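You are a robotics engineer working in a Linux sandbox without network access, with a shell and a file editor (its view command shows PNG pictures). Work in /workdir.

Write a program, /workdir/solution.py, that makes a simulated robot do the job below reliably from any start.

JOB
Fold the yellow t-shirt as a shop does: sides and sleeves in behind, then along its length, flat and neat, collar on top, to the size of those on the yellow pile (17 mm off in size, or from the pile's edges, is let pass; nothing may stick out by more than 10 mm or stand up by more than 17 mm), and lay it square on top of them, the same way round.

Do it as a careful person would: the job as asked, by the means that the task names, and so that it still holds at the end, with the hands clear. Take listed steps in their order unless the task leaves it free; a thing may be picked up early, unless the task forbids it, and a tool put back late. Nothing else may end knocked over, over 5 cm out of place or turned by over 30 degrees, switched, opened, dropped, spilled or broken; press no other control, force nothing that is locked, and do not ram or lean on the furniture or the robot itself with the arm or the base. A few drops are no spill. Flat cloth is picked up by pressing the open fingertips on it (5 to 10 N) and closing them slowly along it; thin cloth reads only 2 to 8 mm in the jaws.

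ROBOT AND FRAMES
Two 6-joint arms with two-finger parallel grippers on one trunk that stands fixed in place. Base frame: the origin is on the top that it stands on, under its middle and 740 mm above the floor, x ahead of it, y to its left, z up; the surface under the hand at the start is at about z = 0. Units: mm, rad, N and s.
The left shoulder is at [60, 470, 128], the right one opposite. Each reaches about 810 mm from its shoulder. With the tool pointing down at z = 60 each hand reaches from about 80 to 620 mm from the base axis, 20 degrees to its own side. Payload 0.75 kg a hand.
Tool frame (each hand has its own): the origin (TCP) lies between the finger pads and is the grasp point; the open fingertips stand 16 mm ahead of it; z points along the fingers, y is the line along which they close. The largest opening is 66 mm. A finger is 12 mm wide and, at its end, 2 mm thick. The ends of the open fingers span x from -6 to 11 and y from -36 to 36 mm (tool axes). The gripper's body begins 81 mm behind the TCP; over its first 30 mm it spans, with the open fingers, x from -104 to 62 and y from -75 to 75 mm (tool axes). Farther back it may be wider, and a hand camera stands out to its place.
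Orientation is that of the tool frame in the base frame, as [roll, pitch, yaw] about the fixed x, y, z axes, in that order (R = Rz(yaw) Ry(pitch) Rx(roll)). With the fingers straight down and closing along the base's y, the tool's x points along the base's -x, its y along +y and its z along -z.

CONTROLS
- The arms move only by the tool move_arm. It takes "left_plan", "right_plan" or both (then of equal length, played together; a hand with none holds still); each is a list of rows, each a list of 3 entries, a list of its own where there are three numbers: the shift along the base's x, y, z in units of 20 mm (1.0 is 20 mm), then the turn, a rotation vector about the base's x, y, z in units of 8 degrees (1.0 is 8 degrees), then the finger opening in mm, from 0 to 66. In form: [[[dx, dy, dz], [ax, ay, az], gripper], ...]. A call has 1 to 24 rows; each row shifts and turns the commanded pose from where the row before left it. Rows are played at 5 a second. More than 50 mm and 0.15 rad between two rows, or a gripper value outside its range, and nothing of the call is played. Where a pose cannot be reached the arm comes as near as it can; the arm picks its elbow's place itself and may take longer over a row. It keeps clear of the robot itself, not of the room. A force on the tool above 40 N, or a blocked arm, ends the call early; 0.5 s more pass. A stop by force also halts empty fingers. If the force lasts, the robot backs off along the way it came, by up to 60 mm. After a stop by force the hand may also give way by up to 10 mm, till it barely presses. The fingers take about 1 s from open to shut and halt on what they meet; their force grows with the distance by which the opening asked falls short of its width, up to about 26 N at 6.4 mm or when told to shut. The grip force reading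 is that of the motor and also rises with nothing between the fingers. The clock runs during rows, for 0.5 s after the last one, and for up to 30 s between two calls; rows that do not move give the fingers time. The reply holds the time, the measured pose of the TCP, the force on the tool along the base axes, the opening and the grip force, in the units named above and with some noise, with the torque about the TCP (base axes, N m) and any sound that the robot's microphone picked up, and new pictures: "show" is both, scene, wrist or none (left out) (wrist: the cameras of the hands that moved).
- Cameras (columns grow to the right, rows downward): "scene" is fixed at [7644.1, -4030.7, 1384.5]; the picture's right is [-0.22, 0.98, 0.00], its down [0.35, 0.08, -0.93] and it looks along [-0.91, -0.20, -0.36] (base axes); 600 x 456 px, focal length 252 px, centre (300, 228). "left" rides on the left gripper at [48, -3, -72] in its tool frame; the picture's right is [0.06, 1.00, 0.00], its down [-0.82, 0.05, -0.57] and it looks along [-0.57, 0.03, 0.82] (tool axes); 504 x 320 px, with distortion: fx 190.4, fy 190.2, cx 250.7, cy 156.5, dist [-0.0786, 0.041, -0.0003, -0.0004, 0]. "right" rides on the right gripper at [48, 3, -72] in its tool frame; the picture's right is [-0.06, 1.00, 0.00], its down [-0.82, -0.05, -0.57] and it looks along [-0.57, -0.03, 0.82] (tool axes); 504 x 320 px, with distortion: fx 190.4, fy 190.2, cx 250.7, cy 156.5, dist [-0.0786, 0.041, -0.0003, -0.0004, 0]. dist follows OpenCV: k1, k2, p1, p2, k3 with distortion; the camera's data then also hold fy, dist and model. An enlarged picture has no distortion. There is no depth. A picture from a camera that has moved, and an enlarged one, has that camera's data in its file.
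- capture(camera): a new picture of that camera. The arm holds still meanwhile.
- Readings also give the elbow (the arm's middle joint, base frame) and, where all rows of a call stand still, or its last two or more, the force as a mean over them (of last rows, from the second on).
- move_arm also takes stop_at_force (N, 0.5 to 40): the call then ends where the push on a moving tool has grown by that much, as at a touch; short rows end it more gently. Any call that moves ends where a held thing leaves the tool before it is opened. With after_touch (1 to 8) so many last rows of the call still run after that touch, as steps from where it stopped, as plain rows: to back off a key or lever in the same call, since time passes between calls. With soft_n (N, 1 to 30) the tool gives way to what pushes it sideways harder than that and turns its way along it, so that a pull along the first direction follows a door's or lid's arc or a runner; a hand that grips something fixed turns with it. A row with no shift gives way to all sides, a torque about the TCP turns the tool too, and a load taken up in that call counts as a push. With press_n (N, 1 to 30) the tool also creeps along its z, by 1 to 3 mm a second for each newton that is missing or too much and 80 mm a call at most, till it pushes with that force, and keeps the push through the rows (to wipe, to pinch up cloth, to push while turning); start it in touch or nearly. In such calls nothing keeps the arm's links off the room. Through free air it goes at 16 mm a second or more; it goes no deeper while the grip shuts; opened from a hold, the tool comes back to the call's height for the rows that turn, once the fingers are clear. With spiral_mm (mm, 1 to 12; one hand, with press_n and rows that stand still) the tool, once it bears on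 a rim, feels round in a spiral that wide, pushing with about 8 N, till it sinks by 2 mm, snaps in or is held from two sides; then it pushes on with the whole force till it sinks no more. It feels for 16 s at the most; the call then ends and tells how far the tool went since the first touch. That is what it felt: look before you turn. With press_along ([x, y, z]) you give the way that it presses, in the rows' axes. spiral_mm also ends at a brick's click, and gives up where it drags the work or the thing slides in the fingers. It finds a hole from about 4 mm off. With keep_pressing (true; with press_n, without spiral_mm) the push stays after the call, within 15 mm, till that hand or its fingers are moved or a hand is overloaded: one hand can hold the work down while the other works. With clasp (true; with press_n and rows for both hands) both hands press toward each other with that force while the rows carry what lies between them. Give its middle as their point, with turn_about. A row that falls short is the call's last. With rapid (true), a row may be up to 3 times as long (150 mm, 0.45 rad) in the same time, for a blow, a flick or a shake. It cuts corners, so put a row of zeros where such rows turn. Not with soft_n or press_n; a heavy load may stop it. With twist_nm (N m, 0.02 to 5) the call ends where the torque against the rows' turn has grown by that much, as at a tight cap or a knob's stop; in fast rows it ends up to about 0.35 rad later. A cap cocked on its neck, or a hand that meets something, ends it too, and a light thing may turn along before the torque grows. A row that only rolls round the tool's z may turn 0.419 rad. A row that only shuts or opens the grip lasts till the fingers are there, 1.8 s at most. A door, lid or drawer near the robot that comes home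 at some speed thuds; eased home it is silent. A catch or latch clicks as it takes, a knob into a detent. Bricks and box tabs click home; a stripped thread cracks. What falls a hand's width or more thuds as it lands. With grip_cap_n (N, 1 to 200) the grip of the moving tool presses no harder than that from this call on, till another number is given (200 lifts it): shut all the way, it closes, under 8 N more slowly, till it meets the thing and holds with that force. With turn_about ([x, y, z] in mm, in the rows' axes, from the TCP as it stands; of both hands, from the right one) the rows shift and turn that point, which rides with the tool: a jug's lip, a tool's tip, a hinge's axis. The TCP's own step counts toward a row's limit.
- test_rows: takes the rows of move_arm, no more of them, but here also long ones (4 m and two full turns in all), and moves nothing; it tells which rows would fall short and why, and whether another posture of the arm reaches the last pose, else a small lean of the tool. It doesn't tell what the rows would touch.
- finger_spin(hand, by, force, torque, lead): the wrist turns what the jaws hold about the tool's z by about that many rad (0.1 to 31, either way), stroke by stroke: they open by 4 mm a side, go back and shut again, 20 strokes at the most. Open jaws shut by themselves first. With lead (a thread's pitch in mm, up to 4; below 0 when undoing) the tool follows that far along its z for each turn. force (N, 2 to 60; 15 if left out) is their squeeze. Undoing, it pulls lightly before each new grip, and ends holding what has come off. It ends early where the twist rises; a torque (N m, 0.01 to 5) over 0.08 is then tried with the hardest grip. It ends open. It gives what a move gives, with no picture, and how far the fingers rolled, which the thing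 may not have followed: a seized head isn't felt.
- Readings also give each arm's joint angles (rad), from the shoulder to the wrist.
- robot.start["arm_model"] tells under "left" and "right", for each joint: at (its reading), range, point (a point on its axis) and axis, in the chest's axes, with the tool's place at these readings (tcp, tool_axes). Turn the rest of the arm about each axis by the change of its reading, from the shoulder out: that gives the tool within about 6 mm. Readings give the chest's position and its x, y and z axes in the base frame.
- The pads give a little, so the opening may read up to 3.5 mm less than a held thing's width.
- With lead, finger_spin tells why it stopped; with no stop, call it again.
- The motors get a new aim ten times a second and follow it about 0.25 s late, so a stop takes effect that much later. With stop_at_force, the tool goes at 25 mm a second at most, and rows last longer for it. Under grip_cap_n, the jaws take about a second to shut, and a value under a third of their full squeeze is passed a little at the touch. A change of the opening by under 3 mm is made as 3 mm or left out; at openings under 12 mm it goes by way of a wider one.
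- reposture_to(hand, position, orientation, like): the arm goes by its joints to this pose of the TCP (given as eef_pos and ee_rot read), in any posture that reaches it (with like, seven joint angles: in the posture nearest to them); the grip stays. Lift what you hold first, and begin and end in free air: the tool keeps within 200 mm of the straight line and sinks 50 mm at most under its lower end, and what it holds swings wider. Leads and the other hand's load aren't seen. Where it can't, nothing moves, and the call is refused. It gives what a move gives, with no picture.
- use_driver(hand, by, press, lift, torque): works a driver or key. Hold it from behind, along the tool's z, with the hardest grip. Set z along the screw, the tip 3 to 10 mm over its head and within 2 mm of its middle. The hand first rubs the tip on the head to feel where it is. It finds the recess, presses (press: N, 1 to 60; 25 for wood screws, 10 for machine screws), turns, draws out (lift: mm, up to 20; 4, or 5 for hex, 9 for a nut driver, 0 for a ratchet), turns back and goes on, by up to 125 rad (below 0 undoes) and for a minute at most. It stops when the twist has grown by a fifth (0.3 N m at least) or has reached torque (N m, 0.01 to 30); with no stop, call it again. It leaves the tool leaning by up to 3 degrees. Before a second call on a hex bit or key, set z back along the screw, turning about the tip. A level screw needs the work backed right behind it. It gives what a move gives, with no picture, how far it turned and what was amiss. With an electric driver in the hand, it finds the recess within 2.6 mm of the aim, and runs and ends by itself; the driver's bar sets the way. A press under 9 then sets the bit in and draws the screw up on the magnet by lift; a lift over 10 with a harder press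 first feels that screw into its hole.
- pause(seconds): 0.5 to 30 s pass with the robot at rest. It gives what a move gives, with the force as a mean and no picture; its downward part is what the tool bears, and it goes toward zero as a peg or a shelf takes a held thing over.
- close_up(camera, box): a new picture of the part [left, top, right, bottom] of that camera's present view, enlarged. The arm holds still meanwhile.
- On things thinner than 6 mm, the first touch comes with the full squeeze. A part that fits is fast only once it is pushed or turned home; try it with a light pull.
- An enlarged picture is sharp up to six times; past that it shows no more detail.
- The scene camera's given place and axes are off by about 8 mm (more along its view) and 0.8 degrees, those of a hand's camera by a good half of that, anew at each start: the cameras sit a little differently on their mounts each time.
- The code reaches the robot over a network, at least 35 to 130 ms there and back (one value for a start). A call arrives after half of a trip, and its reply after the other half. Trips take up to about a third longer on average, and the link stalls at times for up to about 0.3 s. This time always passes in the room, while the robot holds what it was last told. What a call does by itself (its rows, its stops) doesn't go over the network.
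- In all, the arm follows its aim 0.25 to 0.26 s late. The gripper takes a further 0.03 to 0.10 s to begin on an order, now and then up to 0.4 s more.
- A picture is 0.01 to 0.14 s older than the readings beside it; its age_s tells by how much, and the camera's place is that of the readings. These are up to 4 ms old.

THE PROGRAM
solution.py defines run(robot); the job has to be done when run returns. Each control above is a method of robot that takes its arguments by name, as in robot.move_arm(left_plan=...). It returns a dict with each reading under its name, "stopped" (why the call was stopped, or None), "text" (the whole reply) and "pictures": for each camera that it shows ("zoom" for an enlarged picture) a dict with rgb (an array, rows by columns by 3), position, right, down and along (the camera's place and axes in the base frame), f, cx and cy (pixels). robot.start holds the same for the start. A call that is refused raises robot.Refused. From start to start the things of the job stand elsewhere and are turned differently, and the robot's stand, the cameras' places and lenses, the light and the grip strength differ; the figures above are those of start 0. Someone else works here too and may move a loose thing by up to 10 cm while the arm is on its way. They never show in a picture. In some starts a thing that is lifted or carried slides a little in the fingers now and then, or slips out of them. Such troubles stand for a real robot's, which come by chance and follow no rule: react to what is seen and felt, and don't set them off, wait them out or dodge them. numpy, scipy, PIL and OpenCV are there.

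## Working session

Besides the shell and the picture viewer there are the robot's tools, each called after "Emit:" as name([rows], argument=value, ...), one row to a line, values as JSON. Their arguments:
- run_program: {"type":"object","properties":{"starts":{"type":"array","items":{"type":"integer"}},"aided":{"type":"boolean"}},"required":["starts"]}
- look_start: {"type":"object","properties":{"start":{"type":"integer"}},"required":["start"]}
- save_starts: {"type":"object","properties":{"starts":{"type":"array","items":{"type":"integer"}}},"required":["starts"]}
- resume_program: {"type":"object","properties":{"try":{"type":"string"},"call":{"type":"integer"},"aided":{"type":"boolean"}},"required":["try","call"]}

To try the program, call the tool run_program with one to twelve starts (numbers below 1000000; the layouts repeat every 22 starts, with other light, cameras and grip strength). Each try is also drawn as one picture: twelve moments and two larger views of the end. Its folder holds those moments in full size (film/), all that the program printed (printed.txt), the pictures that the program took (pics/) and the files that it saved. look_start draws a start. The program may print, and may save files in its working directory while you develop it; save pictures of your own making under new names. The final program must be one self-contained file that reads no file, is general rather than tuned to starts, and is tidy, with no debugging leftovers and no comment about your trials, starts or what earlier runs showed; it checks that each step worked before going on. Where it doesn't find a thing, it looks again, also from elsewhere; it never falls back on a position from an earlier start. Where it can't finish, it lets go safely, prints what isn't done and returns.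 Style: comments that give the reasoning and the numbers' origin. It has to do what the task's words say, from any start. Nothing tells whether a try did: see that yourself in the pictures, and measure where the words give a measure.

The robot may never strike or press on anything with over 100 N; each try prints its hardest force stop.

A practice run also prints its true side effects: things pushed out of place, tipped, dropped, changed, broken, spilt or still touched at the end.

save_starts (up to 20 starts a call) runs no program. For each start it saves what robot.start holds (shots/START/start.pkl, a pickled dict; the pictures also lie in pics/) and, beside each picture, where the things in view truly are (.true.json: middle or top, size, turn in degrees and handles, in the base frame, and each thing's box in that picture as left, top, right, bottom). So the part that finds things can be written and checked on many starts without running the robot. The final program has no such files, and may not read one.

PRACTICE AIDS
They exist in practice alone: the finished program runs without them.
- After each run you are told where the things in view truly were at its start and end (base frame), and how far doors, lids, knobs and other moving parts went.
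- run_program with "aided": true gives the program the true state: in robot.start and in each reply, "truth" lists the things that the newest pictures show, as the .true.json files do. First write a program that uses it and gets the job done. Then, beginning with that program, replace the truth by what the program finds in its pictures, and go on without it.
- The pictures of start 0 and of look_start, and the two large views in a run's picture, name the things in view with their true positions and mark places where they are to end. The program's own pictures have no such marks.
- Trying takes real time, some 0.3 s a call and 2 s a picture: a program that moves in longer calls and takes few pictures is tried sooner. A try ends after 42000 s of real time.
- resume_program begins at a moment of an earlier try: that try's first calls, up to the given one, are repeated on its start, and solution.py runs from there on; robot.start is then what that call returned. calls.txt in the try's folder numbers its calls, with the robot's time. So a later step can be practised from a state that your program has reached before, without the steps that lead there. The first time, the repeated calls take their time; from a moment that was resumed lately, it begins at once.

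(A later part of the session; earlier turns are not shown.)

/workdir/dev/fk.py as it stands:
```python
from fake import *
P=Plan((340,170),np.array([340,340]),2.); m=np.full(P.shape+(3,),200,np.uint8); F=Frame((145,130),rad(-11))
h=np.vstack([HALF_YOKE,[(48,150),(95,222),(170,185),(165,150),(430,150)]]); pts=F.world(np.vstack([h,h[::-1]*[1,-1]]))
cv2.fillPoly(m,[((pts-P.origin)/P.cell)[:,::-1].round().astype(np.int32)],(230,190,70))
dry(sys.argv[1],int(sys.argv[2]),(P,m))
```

View /tmp/b.png

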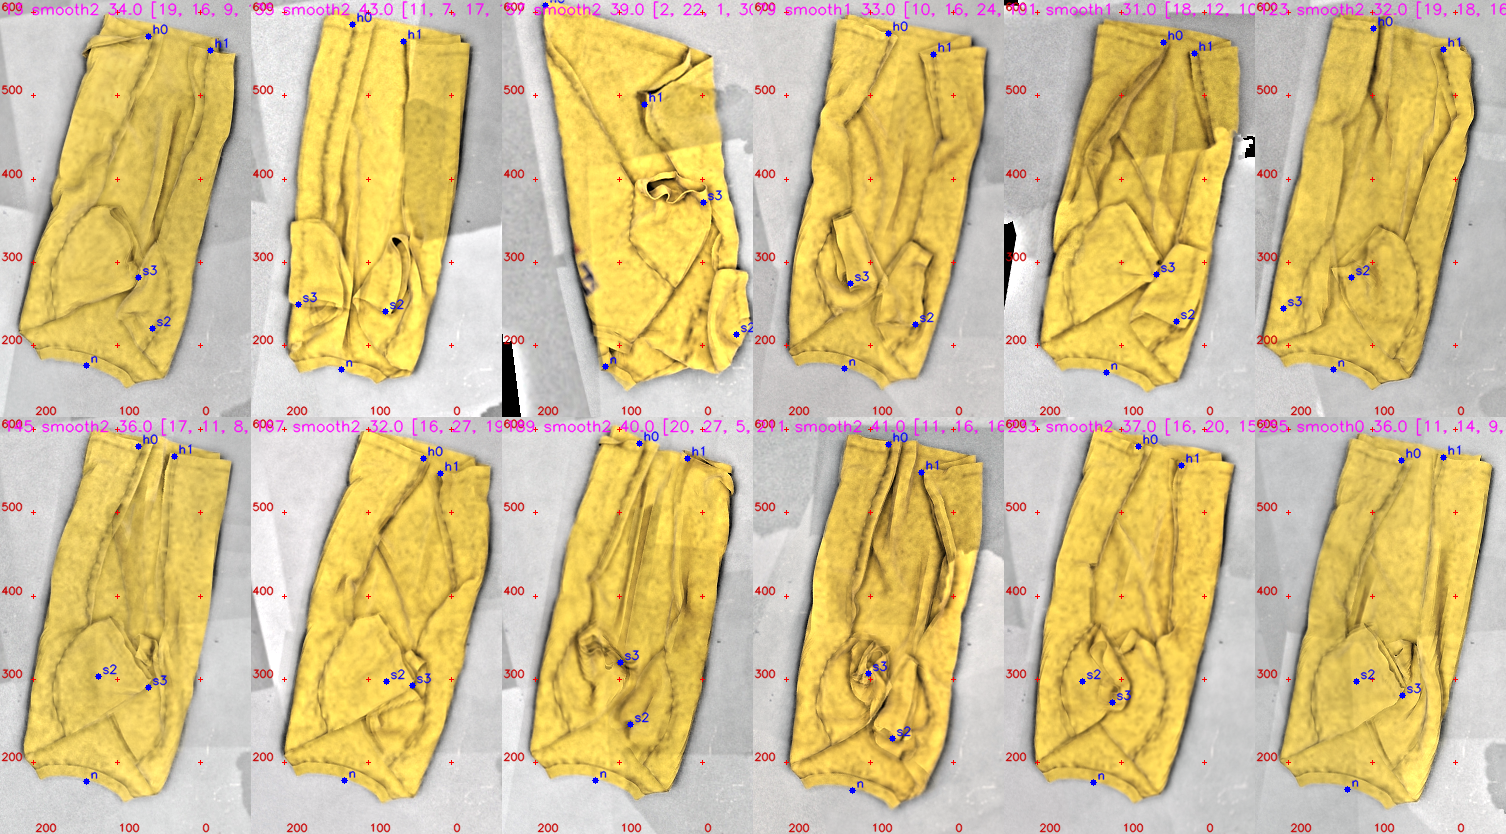

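View /tmp/a.png

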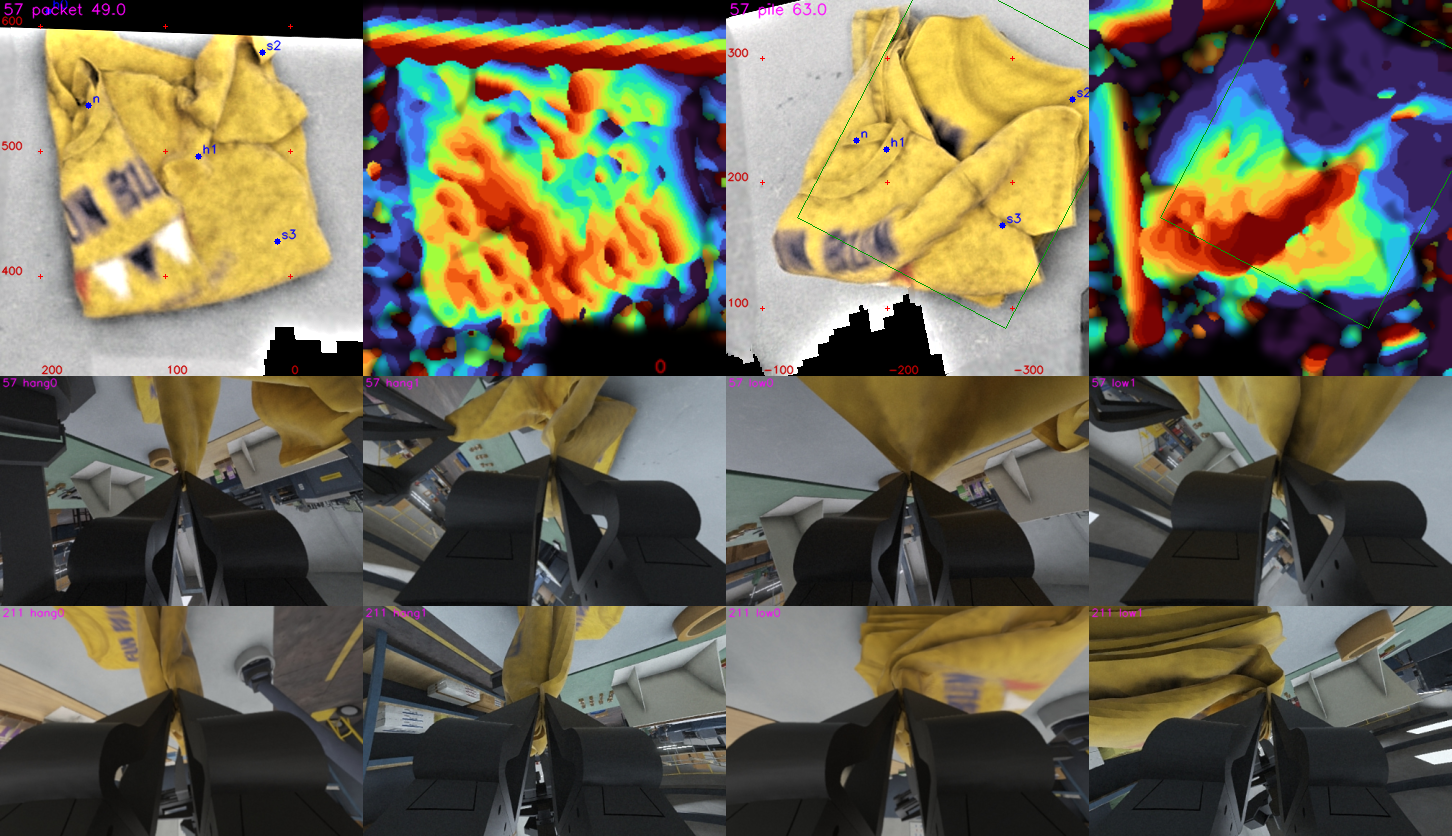

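```bash
cd /workdir/dev; wc -l p*.py lib2.py k13.py e11.py build.sh fk.py off.py; cat build.sh; cat p0_dev.py; cat p1_core.py
```

```text
   48 p0_dev.py
  591 p1_core.py
  157 p2_see.py
   92 p3_shape.py
  220 p4_hands.py
  160 p5_fold.py
   25 lib2.py
    4 k13.py
  106 e11.py
    2 build.sh
    5 fk.py
   45 off.py
 1455 total
#!/bin/bash
cd /workdir/dev; cat p0_dev.py p[1-8]_*.py "$@" > ../solution.py; python3 -m py_compile ../solution.py; rm -rf ../__pycache__
import pickle, time
_LOG = []; _T0 = time.time(); _OUT = []
def NOTE(*a):
    import numpy as np
    with np.printoptions(suppress=True, linewidth=200, precision=2):
        _OUT.append(" ".join(str(x) for x in a))
def TRACE(arms, control, arguments, reply):
    import numpy as np
    r = arms.reading
    _LOG.append((control, {k: v for k, v in arguments.items()}, {k: v for k, v in reply.items() if k != "pictures"}))
    if control in ("capture", "close_up"): return
    s = f"#{len(_LOG)} t={r['time_s']} wall={time.time()-_T0:.0f} " + ",".join(k for k in arguments if "plan" not in k)
    for h in ("left", "right"):
        if h + "_plan" in arguments:
            s += f" |{h[0]} n={len(arguments[h+'_plan'])} {arms.tip(h).round(1)} e={(arms.read_pose(h)[0]-forward(h,arms.goal[h])[0]).round(0)} w={r[h+'_width']} Fz={r[h+'_wrist_force'][2]}"
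    if reply.get("stopped"): s += " STOPPED " + str(reply["stopped"])[:70]
    s += "".join(" SHORT " + str(v) for k, v in reply.items() if "out of reach" in k)
    NOTE(s)
_KEEP = {}
def KEEP(name, x): _KEEP[name] = x
def SHOW(name, rgb):
    import cv2, numpy as np
    cv2.imwrite(f"v_{name}.jpg", np.ascontiguousarray(np.clip(rgb, 0, 255).astype(np.uint8)[..., ::-1]), [1, 93])
def PACK(x):
    if isinstance(x, (list, tuple)): return [PACK(y) for y in x]
    if isinstance(x, dict): return {k: PACK(v) for k, v in x.items()}
    if type(x).__name__ == "View": return {"__view__": {**x.__dict__, "unhidden": None, "rgb": cv2.imencode(".jpg", x.rgb[..., ::-1], [1, 97, cv2.IMWRITE_JPEG_SAMPLING_FACTOR, cv2.IMWRITE_JPEG_SAMPLING_FACTOR_444])[1]}}
    return x
def DUMP():
    open("log.txt", "w").write("\n".join(_OUT) + "\n")
    pickle.dump((_LOG, PACK(_KEEP)), open("log.pkl", "wb"))
def TRUTH(arms, name="yellow t-shirt"):
    for c, a, r in _LOG[::-1]:
        t = [x for x in r.get("truth") or [] if x["name"] == name]
        if t: return max(t, key=lambda x: x["centre"][2])
def CHECK(arms, paths):
    import numpy as np
    n = len(next(iter(paths.values())))
    J = [{h: paths[h][i] if h in paths else arms.joints(h) for h in HANDS} for i in range(n)]
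    g = min(arm_gap(j) for j in J); p = min(pole_gap(h, j[h]) for j in J for h in paths); t = max(arms.intrusion(h, j[h]) for j in J for h in paths)
    m = min(min((j[h] - Q_MIN).min(), (Q_MAX - j[h]).min()) for j in J for h in paths)
    if g < 15 or p < 8 or t > 5 or m < -.03: NOTE(f"TIGHT arms {g:.0f} pole {p:.0f} intrusion {t:.0f} joints {m:.2f}")
def PEEK(arms, hands, what):
    _KEEP.setdefault("peek", []).extend([what, len(_LOG), arms.view(h, (126, 90, 378, 250))] for h in hands)
def FAKE(arms, frame, u0, u1, v):
    if hasattr(arms.robot, "tex"):
        P = Plan((300, 0), np.array([500, 500]), 2.); m = np.full(P.shape + (3,), 200.); l = frame.local(P.xy)
        m[(l[..., 0] > u0) & (l[..., 0] < u1) & (np.abs(l[..., 1]) < v)] = (230, 190, 70); arms.robot.tex = (P, m)
import itertools
import math

import cv2
import numpy as np
from scipy import ndimage, optimize
from scipy.spatial.transform import Rotation

# ---------------------------------------------------------------------------
# Kinematics.  Lengths and joint ranges are those of robot.start["arm_model"]:
# an upper arm of 300 mm with a 60 mm crank, a forearm of 300 mm and 200 mm
# from the spherical wrist to the TCP.
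# ---------------------------------------------------------------------------
HANDS = ("left", "right")
SHOULDER = {"left": np.array([60., 470., 128.]), "right": np.array([60., -470., 128.])}
UPPER, CRANK, FORE, HAND = 300., 60., 300., 200.
# The joint ranges less a margin; the elbow is also kept from stretching out
# and the wrist from its straight, singular place.
Q_MIN = np.array([-2.98, -1.75, 0.50, -2.9, 0.22, -2.95])
Q_MAX = np.array([2.98, 1.16, 3.00, 2.9, 2.12, 2.95])
WRIST_REACH = 590.   # from the shoulder, with the elbow still bent by 25 degrees
STIFFNESS = np.array([450e3] * 3 + [100e3] * 3)     # N mm for each rad
TIP = 16.        # the fingertips stand this far ahead of the TCP
OPEN = 66.
# The outline of the gripper's body where it begins, in the tool's axes.
SHELL = np.array([(x, y, -81.) for x in (-104, -20, 62) for y in (-75, 0, 75)])
DRAWN_IN = np.array([-0.55, 1.45, 0., 2.0, 0.])    # all joints but the waist: hand near, high and pointing down
UP = np.array([0., 0., 1.])
rad = math.radians


class Trouble(Exception):
    """A step could not be done; the message tells which."""


def rot_y(a):
    c, s = math.cos(a), math.sin(a)
    return np.array([[c, 0, s], [0, 1, 0], [-s, 0, c]])


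def rot_z(a):
    c, s = math.cos(a), math.sin(a)
    return np.array([[c, -s, 0], [s, c, 0], [0, 0, 1]])


def rot(vector):
    return cv2.Rodrigues(np.asarray(vector, float))[0]


def rot_vector(matrix):
    return Rotation.from_matrix(matrix).as_rotvec()


def unit(v):
    v = np.asarray(v, float)
    return v / (np.linalg.norm(v) + 1e-12)


def wrap(a):
    return (a + math.pi) % (2 * math.pi) - math.pi


def heading(v):
    return math.atan2(v[1], v[0])


def towards(a):
    return np.array([math.cos(a), math.sin(a)])


def at(xy, z):
    return np.array([xy[0], xy[1], z], float)


def bearing(hand, p):
    """The direction from a hand's shoulder to a point."""
    return heading(np.asarray(p)[:2] - SHOULDER[hand][:2])


def tool(yaw, lean=(0., 0.)):
    """Fingers down and closing across `yaw`; then their tips are swung the way of `lean`, by its length."""
    return rot([lean[1], -lean[0], 0.]) @ rot_z(yaw) @ np.diag([-1., 1., -1.])


def make_spot(xy, z, yaw, lean=(0., 0.)):
    """A spot is a place for the fingertips together with the tool's yaw and lean."""
    return np.array([xy[0], xy[1], z, yaw, lean[0], lean[1]], float)


def shifted(spot, xy=(0., 0.), z=0.):
    return spot + [xy[0], xy[1], z, 0, 0, 0]


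def forward(hand, q):
    """TCP, tool axes, elbow and wrist at the six joint angles q."""
    r = rot_z(q[0]) @ rot_y(q[1])
    elbow = SHOULDER[hand] + r @ [CRANK, 0, UPPER]
    r = r @ rot_y(q[2])
    wrist = elbow + FORE * r[:, 2]
    r = r @ rot_z(q[3]) @ rot_y(q[4]) @ rot_z(q[5])
    return wrist + HAND * r[:, 2], r, elbow, wrist


def inverse(hand, p, r):
    """The elbow-up joint angles for a pose; out of reach, the elbow comes out straight."""
    w = np.asarray(p, float) - HAND * r[:, 2] - SHOULDER[hand]
    upper, crank = math.hypot(UPPER, CRANK), math.atan2(CRANK, UPPER)
    c = min(1., max(-1., (w @ w - upper ** 2 - FORE ** 2) / (2 * upper * FORE)))
    bend = math.acos(c)
    q0 = heading(w)
    q1 = math.atan2(math.hypot(w[0], w[1]), w[2]) - math.atan2(FORE * math.sin(bend), upper + FORE * c) - crank
    m = (rot_z(q0) @ rot_y(q1 + bend + crank)).T @ r
    return np.array([q0, q1, bend + crank, math.atan2(m[1, 2], m[0, 2]),
                     math.acos(min(1., max(-1., m[2, 2]))), math.atan2(m[2, 1], -m[2, 0])])


def reachable(hand, p, r):
    q = inverse(hand, p, r)
    return bool(np.all(q > Q_MIN) and np.all(q < Q_MAX))


def posture(hand, spot):
    """Joint angles for a spot.  Where the reach asks for it, the fingers lean farther from the shoulder."""
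    tip, lean, away = spot[:3], spot[4:], towards(bearing(hand, spot))
    for _ in range(25):
        r = tool(spot[3], lean)
        q = inverse(hand, tip - TIP * r[:, 2], r)
        stretch = np.linalg.norm(tip - (HAND + TIP) * r[:, 2] - SHOULDER[hand])
        lack = max((stretch - WRIST_REACH) / (HAND + TIP), q[4] - Q_MAX[4] + 0.01)
        if lack < 0.002 or lean @ away > rad(100):
            break
        lean = lean + 1.2 * lack * away
    return q


def angle_between(r0, r1):
    return math.acos(max(-1., min(1., (np.trace(r1 @ r0.T) - 1) / 2)))


def lag(q):
    """How far each joint trails its command, and how far it sags under it.

    Measured on slow moves: the friction band is some tenths of a degree, and at the shoulder
    both it and the sag grow with the arm's overhang.
    """
    upper, fore = math.sin(q[1] + math.atan2(CRANK, UPPER)), math.sin(q[1] + q[2])
    load = upper + 0.6 * fore + 0.13 * math.sin(q[1] + q[2] + q[4])
    return (np.radians([0.2, 0.45 + 0.5 * abs(load), 0.52, 0.2, 0.27, 0.2]),
            np.radians([0, 1.1 * load - 0.64, 0.33, 0, 0, 0]))


def fingertips(hand, q):
    p, r = forward(hand, q)[:2]
    return p + TIP * r[:, 2]


def give(hand, q):
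    """How the fingertips yield to an upward push of one newton (mm), from the joints' measured stiffness."""
    levers = np.array([fingertips(hand, q + step) - fingertips(hand, q) for step in np.eye(6) / 1000]) * 1000
    return levers[:, 2] / STIFFNESS @ levers


def body(hand, q):
    """The arm as balls (x, y, z, radius): links of about 40 mm, and the gripper's wide body."""
    p, r, elbow, wrist = forward(hand, q)
    balls = [(*(elbow + (wrist - elbow) * t), 42) for t in (0, .25, .5, .75, 1)]
    return np.array(balls + [(*(p + r @ c), size) for c, size in (
        ((0, 0, -150), 55), ((0, 40, -100), 45), ((0, -40, -100), 45), ((-70, 0, -105), 42),
        ((45, 0, -85), 28), ((0, 0, -50), 38), ((0, 0, -5), 25))])


def pole_gap(hand, q):
    """Room between the arm and the robot's pole, which stands on the origin and is 45 mm in radius."""
    balls = body(hand, q)
    return (np.hypot(balls[:, 0], balls[:, 1]) - balls[:, 3]).min() - 45


def arm_gap(joints):
    """Room between the two arms."""
    a, b = (body(hand, joints[hand]) for hand in HANDS)
    return (np.linalg.norm(a[:, None, :3] - b[:, :3], axis=2) - a[:, 3:] - b[:, 3]).min()


def other(hand):
    return HANDS[hand == "left"]


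# ---------------------------------------------------------------------------
# The two arms.  Poses given to and got from this class are true ones: the
# joint offsets found by calibrate() are taken into account both ways.
# ---------------------------------------------------------------------------
class Arms:
    def __init__(self, robot):
        self.robot = robot
        self.reading = robot.start
        self.offset = {h: np.zeros(6) for h in HANDS}     # true minus read joint angles
        self.mount = {h: np.zeros(6) for h in HANDS}      # the camera's turn and shift on its mount
        self.aim = {h: self.read_pose(h) for h in HANDS}  # the commanded pose, as it is read
        self.goal = {h: self.read_joints(h) for h in HANDS}   # where the joints are meant to be, as read
        self.way = {h: np.zeros(6) for h in HANDS}        # the side of its friction band that each joint is on
        self.grip = {h: OPEN for h in HANDS}
        self.skyline = lambda points: np.zeros(len(points))   # heights to keep above, once the table is known
        self.spot = {}                                    # the last spot that each hand was sent to
        self.gain = {h: np.ones(3, np.float32) for h in HANDS}    # takes out each camera's colour cast

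    def read_pose(self, hand):
        return (np.array(self.reading[hand + "_eef_pos"], float),
                Rotation.from_euler("xyz", self.reading[hand + "_ee_rot"]).as_matrix())

    def read_joints(self, hand):
        """Joint angles from the tool's pose, which is read finer than they are."""
        q = inverse(hand, *self.read_pose(hand))
        if q[2] < Q_MIN[2] - 0.1:     # near the stretch the pose tells little about the elbow
            q = np.delete(self.reading[hand + "_joint angles"], 2)
            q = q * ([-1, 1, 1, -1, 1, -1] if hand == "left" else 1)
        return q

    def joints(self, hand):
        return self.goal[hand] + self.offset[hand]

    def tip(self, hand):
        """Where the fingertips are measured to be."""
        return fingertips(hand, self.read_joints(hand) + self.offset[hand])

    def width(self, hand):
        return self.reading[hand + "_width"]

    def call(self, control, **arguments):
        reply = getattr(self.robot, control)(**arguments)
        if "left_eef_pos" in reply:
            self.reading = reply
        TRACE(self, control, arguments, reply)  # DEV
        return reply

    def rows(self, hand, path, openings):
        """The rows for true joint angles, each led by the friction that the joints will meet."""
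        here, rows = self.read_joints(hand), []
        for q, opening in zip(path, openings):
            q = self.goal[hand] = q - self.offset[hand]
            moving = np.abs(q - here) > rad(0.12)
            self.way[hand] = np.where(moving, np.sign(q - here), self.way[hand])
            here = np.where(moving, q, here)
            band, sag = lag(q)
            (p0, r0), (p, r) = self.aim[hand], forward(hand, q + self.way[hand] * band - sag)[:2]
            if opening > 0 and opening != self.grip[hand] and np.linalg.norm(p - p0) < 1.2:
                # A row that only moves the fingers would wait for them, for seconds if they are hindered.
                p = p0 + [0, 0, 1.2 if p0[2] < p[2] else -1.2]
            rows.append([((p - p0) / 20).round(5).tolist(), (rot_vector(r @ r0.T) / rad(8)).round(5).tolist(),
                         float(opening)])
            self.aim[hand], self.grip[hand] = (p, r), float(opening)
        return rows

    def play(self, paths, grips=None, learn=0., **options):
        """Runs lists of true joint angles, one a row.  Returns False if the arms were stopped short.

        What is left of the error afterwards is put down, by the share `learn`, to the command being
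        elsewhere than thought; so `learn` must be 0 where the hand is meant to press on something.
        """
        count = max(len(p) for p in paths.values())
        openings = {h: np.atleast_1d((grips or {}).get(h, self.grip[h])) for h in paths}
        for first in range(0, count, 24):
            steps = range(first, min(first + 24, count))
            plans = {h: self.rows(h, [p[min(i, len(p) - 1)] for i in steps],
                                  [openings[h][min(i, len(openings[h]) - 1)] for i in steps])
                     for h, p in paths.items()}
            rapid = any(np.linalg.norm(row[0]) > 2.48 or np.linalg.norm(row[1]) > 1.06   # a plain row's limits
                        for plan in plans.values() for row in plan)
            reply = self.call("move_arm", **{h + "_plan": plans[h] for h in plans}, **options,
                              **({"rapid": True} if rapid else {}))
            if reply["stopped"] or any("out of reach" in key for key in reply):
                for hand in paths:
                    self.aim[hand], self.goal[hand] = self.read_pose(hand), self.read_joints(hand)
                return False
        for hand in paths:
            (p, r), (p1, r1) = forward(hand, self.goal[hand])[:2], self.read_pose(hand)
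            self.aim[hand] = (self.aim[hand][0] + learn * np.clip(p1 - p, -15, 15),
< truncated lines 341-390 >
... 3 + dice.normal(0, 0.3, 6), Q_MIN, Q_MAX)
                    for h in HANDS}

        routes = itertools.chain(
            [[goals]], [[{h: goals[h]}, goals] for h in goals], [[{h: drawn[h]}, goals] for h in HANDS],
            [[drawn, goals], [drawn, turned, goals]], ([detour(here), goals] for _ in range(150)))
        for route in routes:
            stands = list(itertools.accumulate(route, lambda a, b: {**a, **b}, initial=here))
            if all(self.clear(leg, stand) for leg, stand in zip(route, stands)):
                for leg in route[:-1]:
                    self.swing(leg)
                return self.swing(goals, **options)
        NOTE("NO CLEAR ROUTE", here, goals)  # DEV
        raise Trouble("the arms have no clear way")

    def view(self, hand, box=None):
        if box is None:
            return View(self, hand, self.call("capture", camera=hand)["pictures"][hand])
        return View(self, hand, self.call("close_up", camera=hand, box=[int(b) for b in box])["pictures"]["zoom"])


class Move:
    """Straight ways for the fingertips of one or both hands, strung together and then played at once."""

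    def __init__(self, arms, hands):
        self.arms = arms
        self.paths, self.grips = {h: [] for h in hands}, {h: [] for h in hands}

    def to(self, spots=None, step=36., grip=None, rows=1):
        """Adds rows of at most `step` mm, over which the opening changes evenly to `grip`."""
        starts, ends = {h: self.arms.spot[h] for h in self.paths}, {}
        for hand, start in starts.items():
            end = ends[hand] = np.array((spots or {}).get(hand, start))
            end[3] = start[3] + wrap(end[3] - start[3])
            turn = angle_between(*(forward(hand, posture(hand, s))[1] for s in (start, end)))
            rows = max(rows, math.ceil(np.linalg.norm(end[:3] - start[:3]) / step), math.ceil(turn / step * 300))
        for hand, start in starts.items():
            opening = (self.grips[hand] or [self.arms.grip[hand]])[-1]
            self.paths[hand] += [posture(hand, s) for s in np.linspace(start, ends[hand], rows + 1)[1:]]
            wanted = grip[hand] if isinstance(grip, dict) else opening if grip is None else grip
            self.grips[hand] += list(np.linspace(opening, wanted, rows + 1)[1:])
            self.arms.spot[hand] = ends[hand]
        return self

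    def play(self, **options):
        arms = self.arms
        CHECK(arms, self.paths)  # DEV
        if arms.play(self.paths, self.grips, **options):
            return True
        for hand in self.paths:
            # Stopped on the way: go on from where the hand is.
            r = forward(hand, arms.joints(hand))[1]
            lean = unit(r[:2, 2]) * math.acos(max(-1., min(1., -r[2, 2])))
            tip = arms.tip(hand)
            arms.spot[hand] = make_spot(tip, tip[2], heading((tool(0, lean).T @ r)[:2, 0] * [1, -1]), lean)
        return False


class View:
    """A hand camera's picture, with the joint angles that it was taken at."""

    def __init__(self, arms, hand, picture):
        self.hand, self.rgb = hand, np.asarray(picture["rgb"])
        self.offset, self.mount = arms.offset[hand], arms.mount[hand]    # shared: calibrate() fills them in
        self.joints = arms.read_joints(hand)
        self.fellow = arms.joints(other(hand))
        self.gain, self.unhidden = arms.gain[hand], None
        self.k = np.array([[picture["f"], 0, picture["cx"] - .5],
                           [0, picture.get("fy", picture["f"]), picture["cy"] - .5], [0, 0, 1]])
        self.dist = np.array(picture.get("dist", np.zeros(5)), float)
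        p, r = arms.read_pose(hand)
        axes = Rotation.from_matrix(np.array([picture[a] for a in ("right", "down", "along")]).T).as_matrix()
        self.seat = r.T @ (np.array(picture["position"]) - p), r.T @ axes

    def camera(self, errors=None):
        """The camera's true place and axes."""
        offset, mount = (self.offset, self.mount) if errors is None else (errors[:6], errors[6:])
        p, r = forward(self.hand, self.joints + offset)[:2]
        return p + r @ (self.seat[0] + 1000 * mount[3:]), r @ rot(mount[:3]) @ self.seat[1]

    def rays(self, pixels):
        """Unit rays in the camera's axes."""
        n = cv2.undistortPointsIter(np.asarray(pixels, float).reshape(-1, 1, 2), self.k, self.dist,
                                    None, None, (3, 20, 1e-6))[:, 0]
        n = np.c_[n, np.ones(len(n))]
        return n / np.linalg.norm(n, axis=1, keepdims=True)

    def project(self, points):
        """Pixels of points in the base frame; those behind the camera land outside the picture."""
        c, r = self.camera()
        v = (np.asarray(points, np.float32) - c.astype(np.float32)) @ r.astype(np.float32)
        n = v[..., :2] / np.maximum(v[..., 2:], 1e-3)
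        r2 = np.minimum((n * n).sum(-1, keepdims=True), 9)
        n = n * (1 + self.dist[0] * r2 + self.dist[1] * r2 * r2)
        return np.clip(n * np.diag(self.k)[:2] + self.k[:2, 2], -99, 999).astype(np.float32)

    def free(self):
        """The pixels that the hand's own open fingers don't hide."""
        columns, rows = np.meshgrid(np.arange(0, self.rgb.shape[1], 4) + 1.5, np.arange(0, self.rgb.shape[0], 4) + 1.5)
        d = self.rays(np.c_[columns.ravel(), rows.ravel()]) @ (rot(self.mount[:3]) @ self.seat[1]).T
        eye = self.seat[0] + 1000 * self.mount[3:]
        # Each finger is a wedge: where a ray crosses the planes |y| = const of the finger,
        # it must pass ahead of the tip or beside the finger's flank, which widens backwards.
        hidden = np.zeros(len(d), bool)
        for y in (28, 33, 38, 46, 56, 68):
            t = (np.sign(d[:, 1]) * y - eye[1]) / np.where(np.abs(d[:, 1]) < 1e-6, 1e-6, d[:, 1])
            x, z = eye[0] + t * d[:, 0], eye[2] + t * d[:, 2]
            back = TIP - z
            hidden |= (back > max(-8, 2.2 * (y - 42))) & (x < 14 + 0.16 * back)
        hidden = cv2.resize(hidden.reshape(rows.shape).astype(np.uint8), None, fx=4, fy=4, interpolation=cv2.INTER_NEAREST)
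        return hidden[:self.rgb.shape[0], :self.rgb.shape[1]] == 0

    def blot(self, mask, points):
        """Clears the part of a mask that a convex body covers."""
        c, r = self.camera()
        v = (points - c) @ r
        ahead = v[:, 2] > 0.35 * np.linalg.norm(v, axis=1)
        if ahead.sum() > 2:
            v = v[ahead, :2] / v[ahead, 2:]
            r2 = (v * v).sum(1, keepdims=True)
            pixels = v * (1 + self.dist[0] * r2 + self.dist[1] * r2 * r2) * np.diag(self.k)[:2] + self.k[:2, 2]
            cv2.fillConvexPoly(mask, cv2.convexHull(pixels.round().astype(np.int32)), 0)

    def usable(self, bodies=()):
        """A weight for each pixel: 0 where the robot or one of the convex bodies is in the way, 1 well clear."""
        if self.unhidden is None:
            self.unhidden = self.free().astype(np.uint8)
            ball = np.array([unit(d) for d in itertools.product((-1, 0, 1), repeat=3)])
            balls = [*body(other(self.hand), self.fellow), *((0, 0, z, 45) for z in range(20, 500, 40))]
            for *centre, radius in balls:
                self.blot(self.unhidden, centre + ball * (radius + 12))
        mask = self.unhidden.copy()
        for points in bodies:
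            self.blot(mask, points)
        mask = cv2.copyMakeBorder(mask, 1, 1, 1, 1, cv2.BORDER_CONSTANT)
        return np.minimum(cv2.distanceTransform(mask, cv2.DIST_L2, 3)[1:-1, 1:-1] / 12, 1)


# ---------------------------------------------------------------------------
# Calibration.  The readings come from the motors, and each joint truly stands
# up to a few degrees from its reading.  These offsets and the cameras' seats
# are found by a bundle adjustment over pictures of the room.
# ---------------------------------------------------------------------------
def find_tracks(views):
    """Lists of (view, unit ray) for room features that several views show."""
    sift = cv2.SIFT_create(nfeatures=1500, contrastThreshold=0.01)
    rays, codes = [], []
    for view in views:
        grey = cv2.resize(cv2.cvtColor(view.rgb, cv2.COLOR_RGB2GRAY), None, fx=2, fy=2, interpolation=cv2.INTER_CUBIC)
        points, code = sift.detectAndCompute(grey, cv2.resize(view.free().astype(np.uint8), None, fx=2, fy=2))
        if len(points) < 2:
            points, code = [cv2.KeyPoint(0, 0, 1)] * 2, np.ones((2, 128), np.float32)
        # Back to the small picture's pixels; SIFT's own doubling adds a quarter of a large one.
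        rays.append(view.rays(np.array([p.pt for p in points]) / 2 - 0.375))
        codes.append(np.sqrt(code / (code.sum(1, keepdims=True) + 1e-6)))
    cameras = [view.camera() for view in views]
    parent = {}

    def root(key):
        while parent.setdefault(key, key) != key:
            key = parent[key]
        return key

    for i, (ci, ri) in enumerate(cameras):
        for j, (cj, rj) in enumerate(cameras[:i]):
            # The uncalibrated poses are good to some 8 degrees, which already rules out most pairings.
            gap = np.abs((rays[i] @ ri.T) @ np.cross(unit(ci - cj), rays[j] @ rj.T).T)
            cost = np.where(gap < 0.15, 2 - 2 * codes[i] @ codes[j].T, 2)
            best = cost.argmin(1)
            two = np.partition(cost, 1, axis=1)
            a = np.flatnonzero((two[:, 0] < 0.6 * two[:, 1]) & (two[:, 0] < 0.3))
            if len(a) < 12:
                continue
            b = best[a]
            _, good = cv2.findEssentialMat(rays[i][a, :2] / rays[i][a, 2:], rays[j][b, :2] / rays[j][b, 2:],
                                           np.eye(3), cv2.RANSAC, 0.99, 0.004)
            if good is not None and good.sum() >= 10:
                for x, y in zip(a[good[:, 0] > 0], b[good[:, 0] > 0]):
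                    parent[root((i, x))] = root((j, y))
    groups = {}
    for key in list(parent):
        groups.setdefault(root(key), []).append(key)
    return [[(i, rays[i][x]) for i, x in group] for group in groups.values()
            if len({i for i, _ in group}) == len(group) >= 3]


def calibrate(arms, views):
    """Sets the arms' offsets.  Returns how many sightings agree with them, for each hand."""
    tracks = find_tracks(views)
    if len(tracks) < 30:
        return dict.fromkeys(HANDS, 0)
    seen_by = np.array([i for t in tracks for i, _ in t])
    seen = np.array([ray for t in tracks for _, ray in t])
    point = np.repeat(np.arange(len(tracks)), [len(t) for t in tracks])
    side = np.array([HANDS.index(v.hand) for v in views])[seen_by]
    # A point is a direction from its first view and an inverse distance, so far walls do no harm.
    first = [views[t[0][0]].camera() for t in tracks]
    anchor = np.array([c for c, _ in first])
    ahead = np.array([r @ t[0][1] for (_, r), t in zip(first, tracks)])
    across = np.cross(ahead, [.3, .2, .9])
    across /= np.linalg.norm(across, axis=1, keepdims=True)
    third = np.cross(ahead, across)

    def place(errors):
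        cameras = [v.camera(errors[HANDS.index(v.hand)]) for v in views]
        return np.array([c for c, _ in cameras])[seen_by], np.array([r for _, r in cameras])[seen_by]

    def misses(cameras, points):
        d = (ahead + points[:, :1] * across + points[:, 1:2] * third)[point]
        d = np.einsum("nji,nj->ni", cameras[1], d + points[point, 2:] * (anchor[point] - cameras[0]) / 1000)
        return (d / np.linalg.norm(d, axis=1, keepdims=True) - seen) * views[0].k[0, 0]

    # Expected sizes (rad, m): joints near the hand are off the most; the mount by 0.5 degrees and 4 mm.
    spread = np.r_[np.radians([1.2, .4, .4, 2.5, 2.5, 2.5]), [rad(.4)] * 3, [.004] * 3]
    prior = np.tile((0.5 / spread) ** 2, 2)
    errors, points = np.zeros((2, 12)), np.tile([0, 0, .7], (len(tracks), 1))
    for sweep in range(26):
        cameras = place(errors)
        miss = misses(cameras, points)
        size = np.linalg.norm(miss, axis=1)
        weight = 1 / (1 + (size / max(.4, 20 * .75 ** sweep)) ** 2)
        by_arm = np.zeros((len(miss), 3, 24))
        for k, e in enumerate(np.eye(12) * 1e-6):
            by_arm[np.arange(len(miss)), :, 12 * side + k] = (misses(place(errors + e), points) - miss) / 1e-6
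        by_point = np.stack([(misses(cameras, points + e) - miss) / 1e-6 for e in np.eye(3) * 1e-6], 2)
        weighed = (by_point * weight[:, None, None]).transpose(0, 2, 1)
        starts = np.flatnonzero(np.diff(point, prepend=-1))
        own = np.linalg.inv(np.add.reduceat(weighed @ by_point, starts) + .3 * np.eye(3))
        mixed = np.add.reduceat(weighed @ by_arm, starts)
        pull = np.add.reduceat(weighed @ miss[:, :, None], starts)
        flat = by_arm.reshape(-1, 24)
        flat_weighed = flat * np.repeat(weight, 3)[:, None]
        normal = flat_weighed.T @ flat - mixed.reshape(-1, 24).T @ (own @ mixed).reshape(-1, 24) + np.diag(prior)
        slope = flat_weighed.T @ miss.ravel() - mixed.reshape(-1, 24).T @ (own @ pull).ravel() + prior * errors.ravel()
        change = -np.linalg.solve(normal, slope) * (sweep > 1)
        errors += change.reshape(2, 12)
        points -= (own @ (pull + mixed @ change[:, None]))[:, :, 0]
        points[:, 2] = np.clip(points[:, 2], .02, 15)
    for k, hand in enumerate(HANDS):
        arms.offset[hand][:], arms.mount[hand][:] = errors[k, :6], errors[k, 6:]
    NOTE("cal", np.degrees(errors[:, :9]).round(2), (errors[:, 9:] * 1000).round(1), "sd", np.degrees(.3 * np.sqrt(np.diag(np.linalg.inv(normal)))).reshape(2, 12)[:, :6].round(2), "n", len(size), np.median(size))  # DEV
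    return {hand: int(((size < 1) & (side == k)).sum()) for k, hand in enumerate(HANDS)}


# The survey, for the left hand (the right one's is its mirror image): TCP, heading and lean of the
# fingers, and the turn about them, in degrees.  In the first five the hand is near the middle, so both
# cameras get to see the same things from the same place, which ties the two waists together.
SURVEY = [((330, 60, 330), 0, 50, 0), ((340, 10, 300), -25, 35, 20), ((360, 40, 260), 25, 35, -15),
          ((320, 60, 250), 0, 15, 0), ((400, 60, 360), 0, 70, 0), ((370, 200, 340), -10, 55, 35),
          ((360, 340, 330), -20, 62, -30), ((300, 380, 400), -50, 45, 0), ((230, 330, 260), -70, 48, -35),
          ((250, 320, 230), -45, 25, 45), ((340, 330, 230), -5, 45, 0), ((350, 190, 300), -30, 45, -25)]


def survey(arms):
    """Takes both hands through the survey, half a round apart, and calibrates from their pictures."""
    views = []
    for k in range(len(SURVEY)):
        goals = {}
        for hand, sign, shift in (("left", 1, 6), ("right", -1, 11)):
            p, yaw, lean, spin = SURVEY[(k + shift) % len(SURVEY)]
            goals[hand] = inverse(hand, np.multiply(p, [1, sign, 1]),
                                  tool(sign * rad(yaw), rad(lean) * towards(sign * rad(yaw))) @ rot_z(sign * rad(spin)))
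        arms.swing(goals, rest=2)
        views += [arms.view(hand) for hand in HANDS]
    KEEP("survey", views)  # DEV
    return calibrate(arms, views)
```

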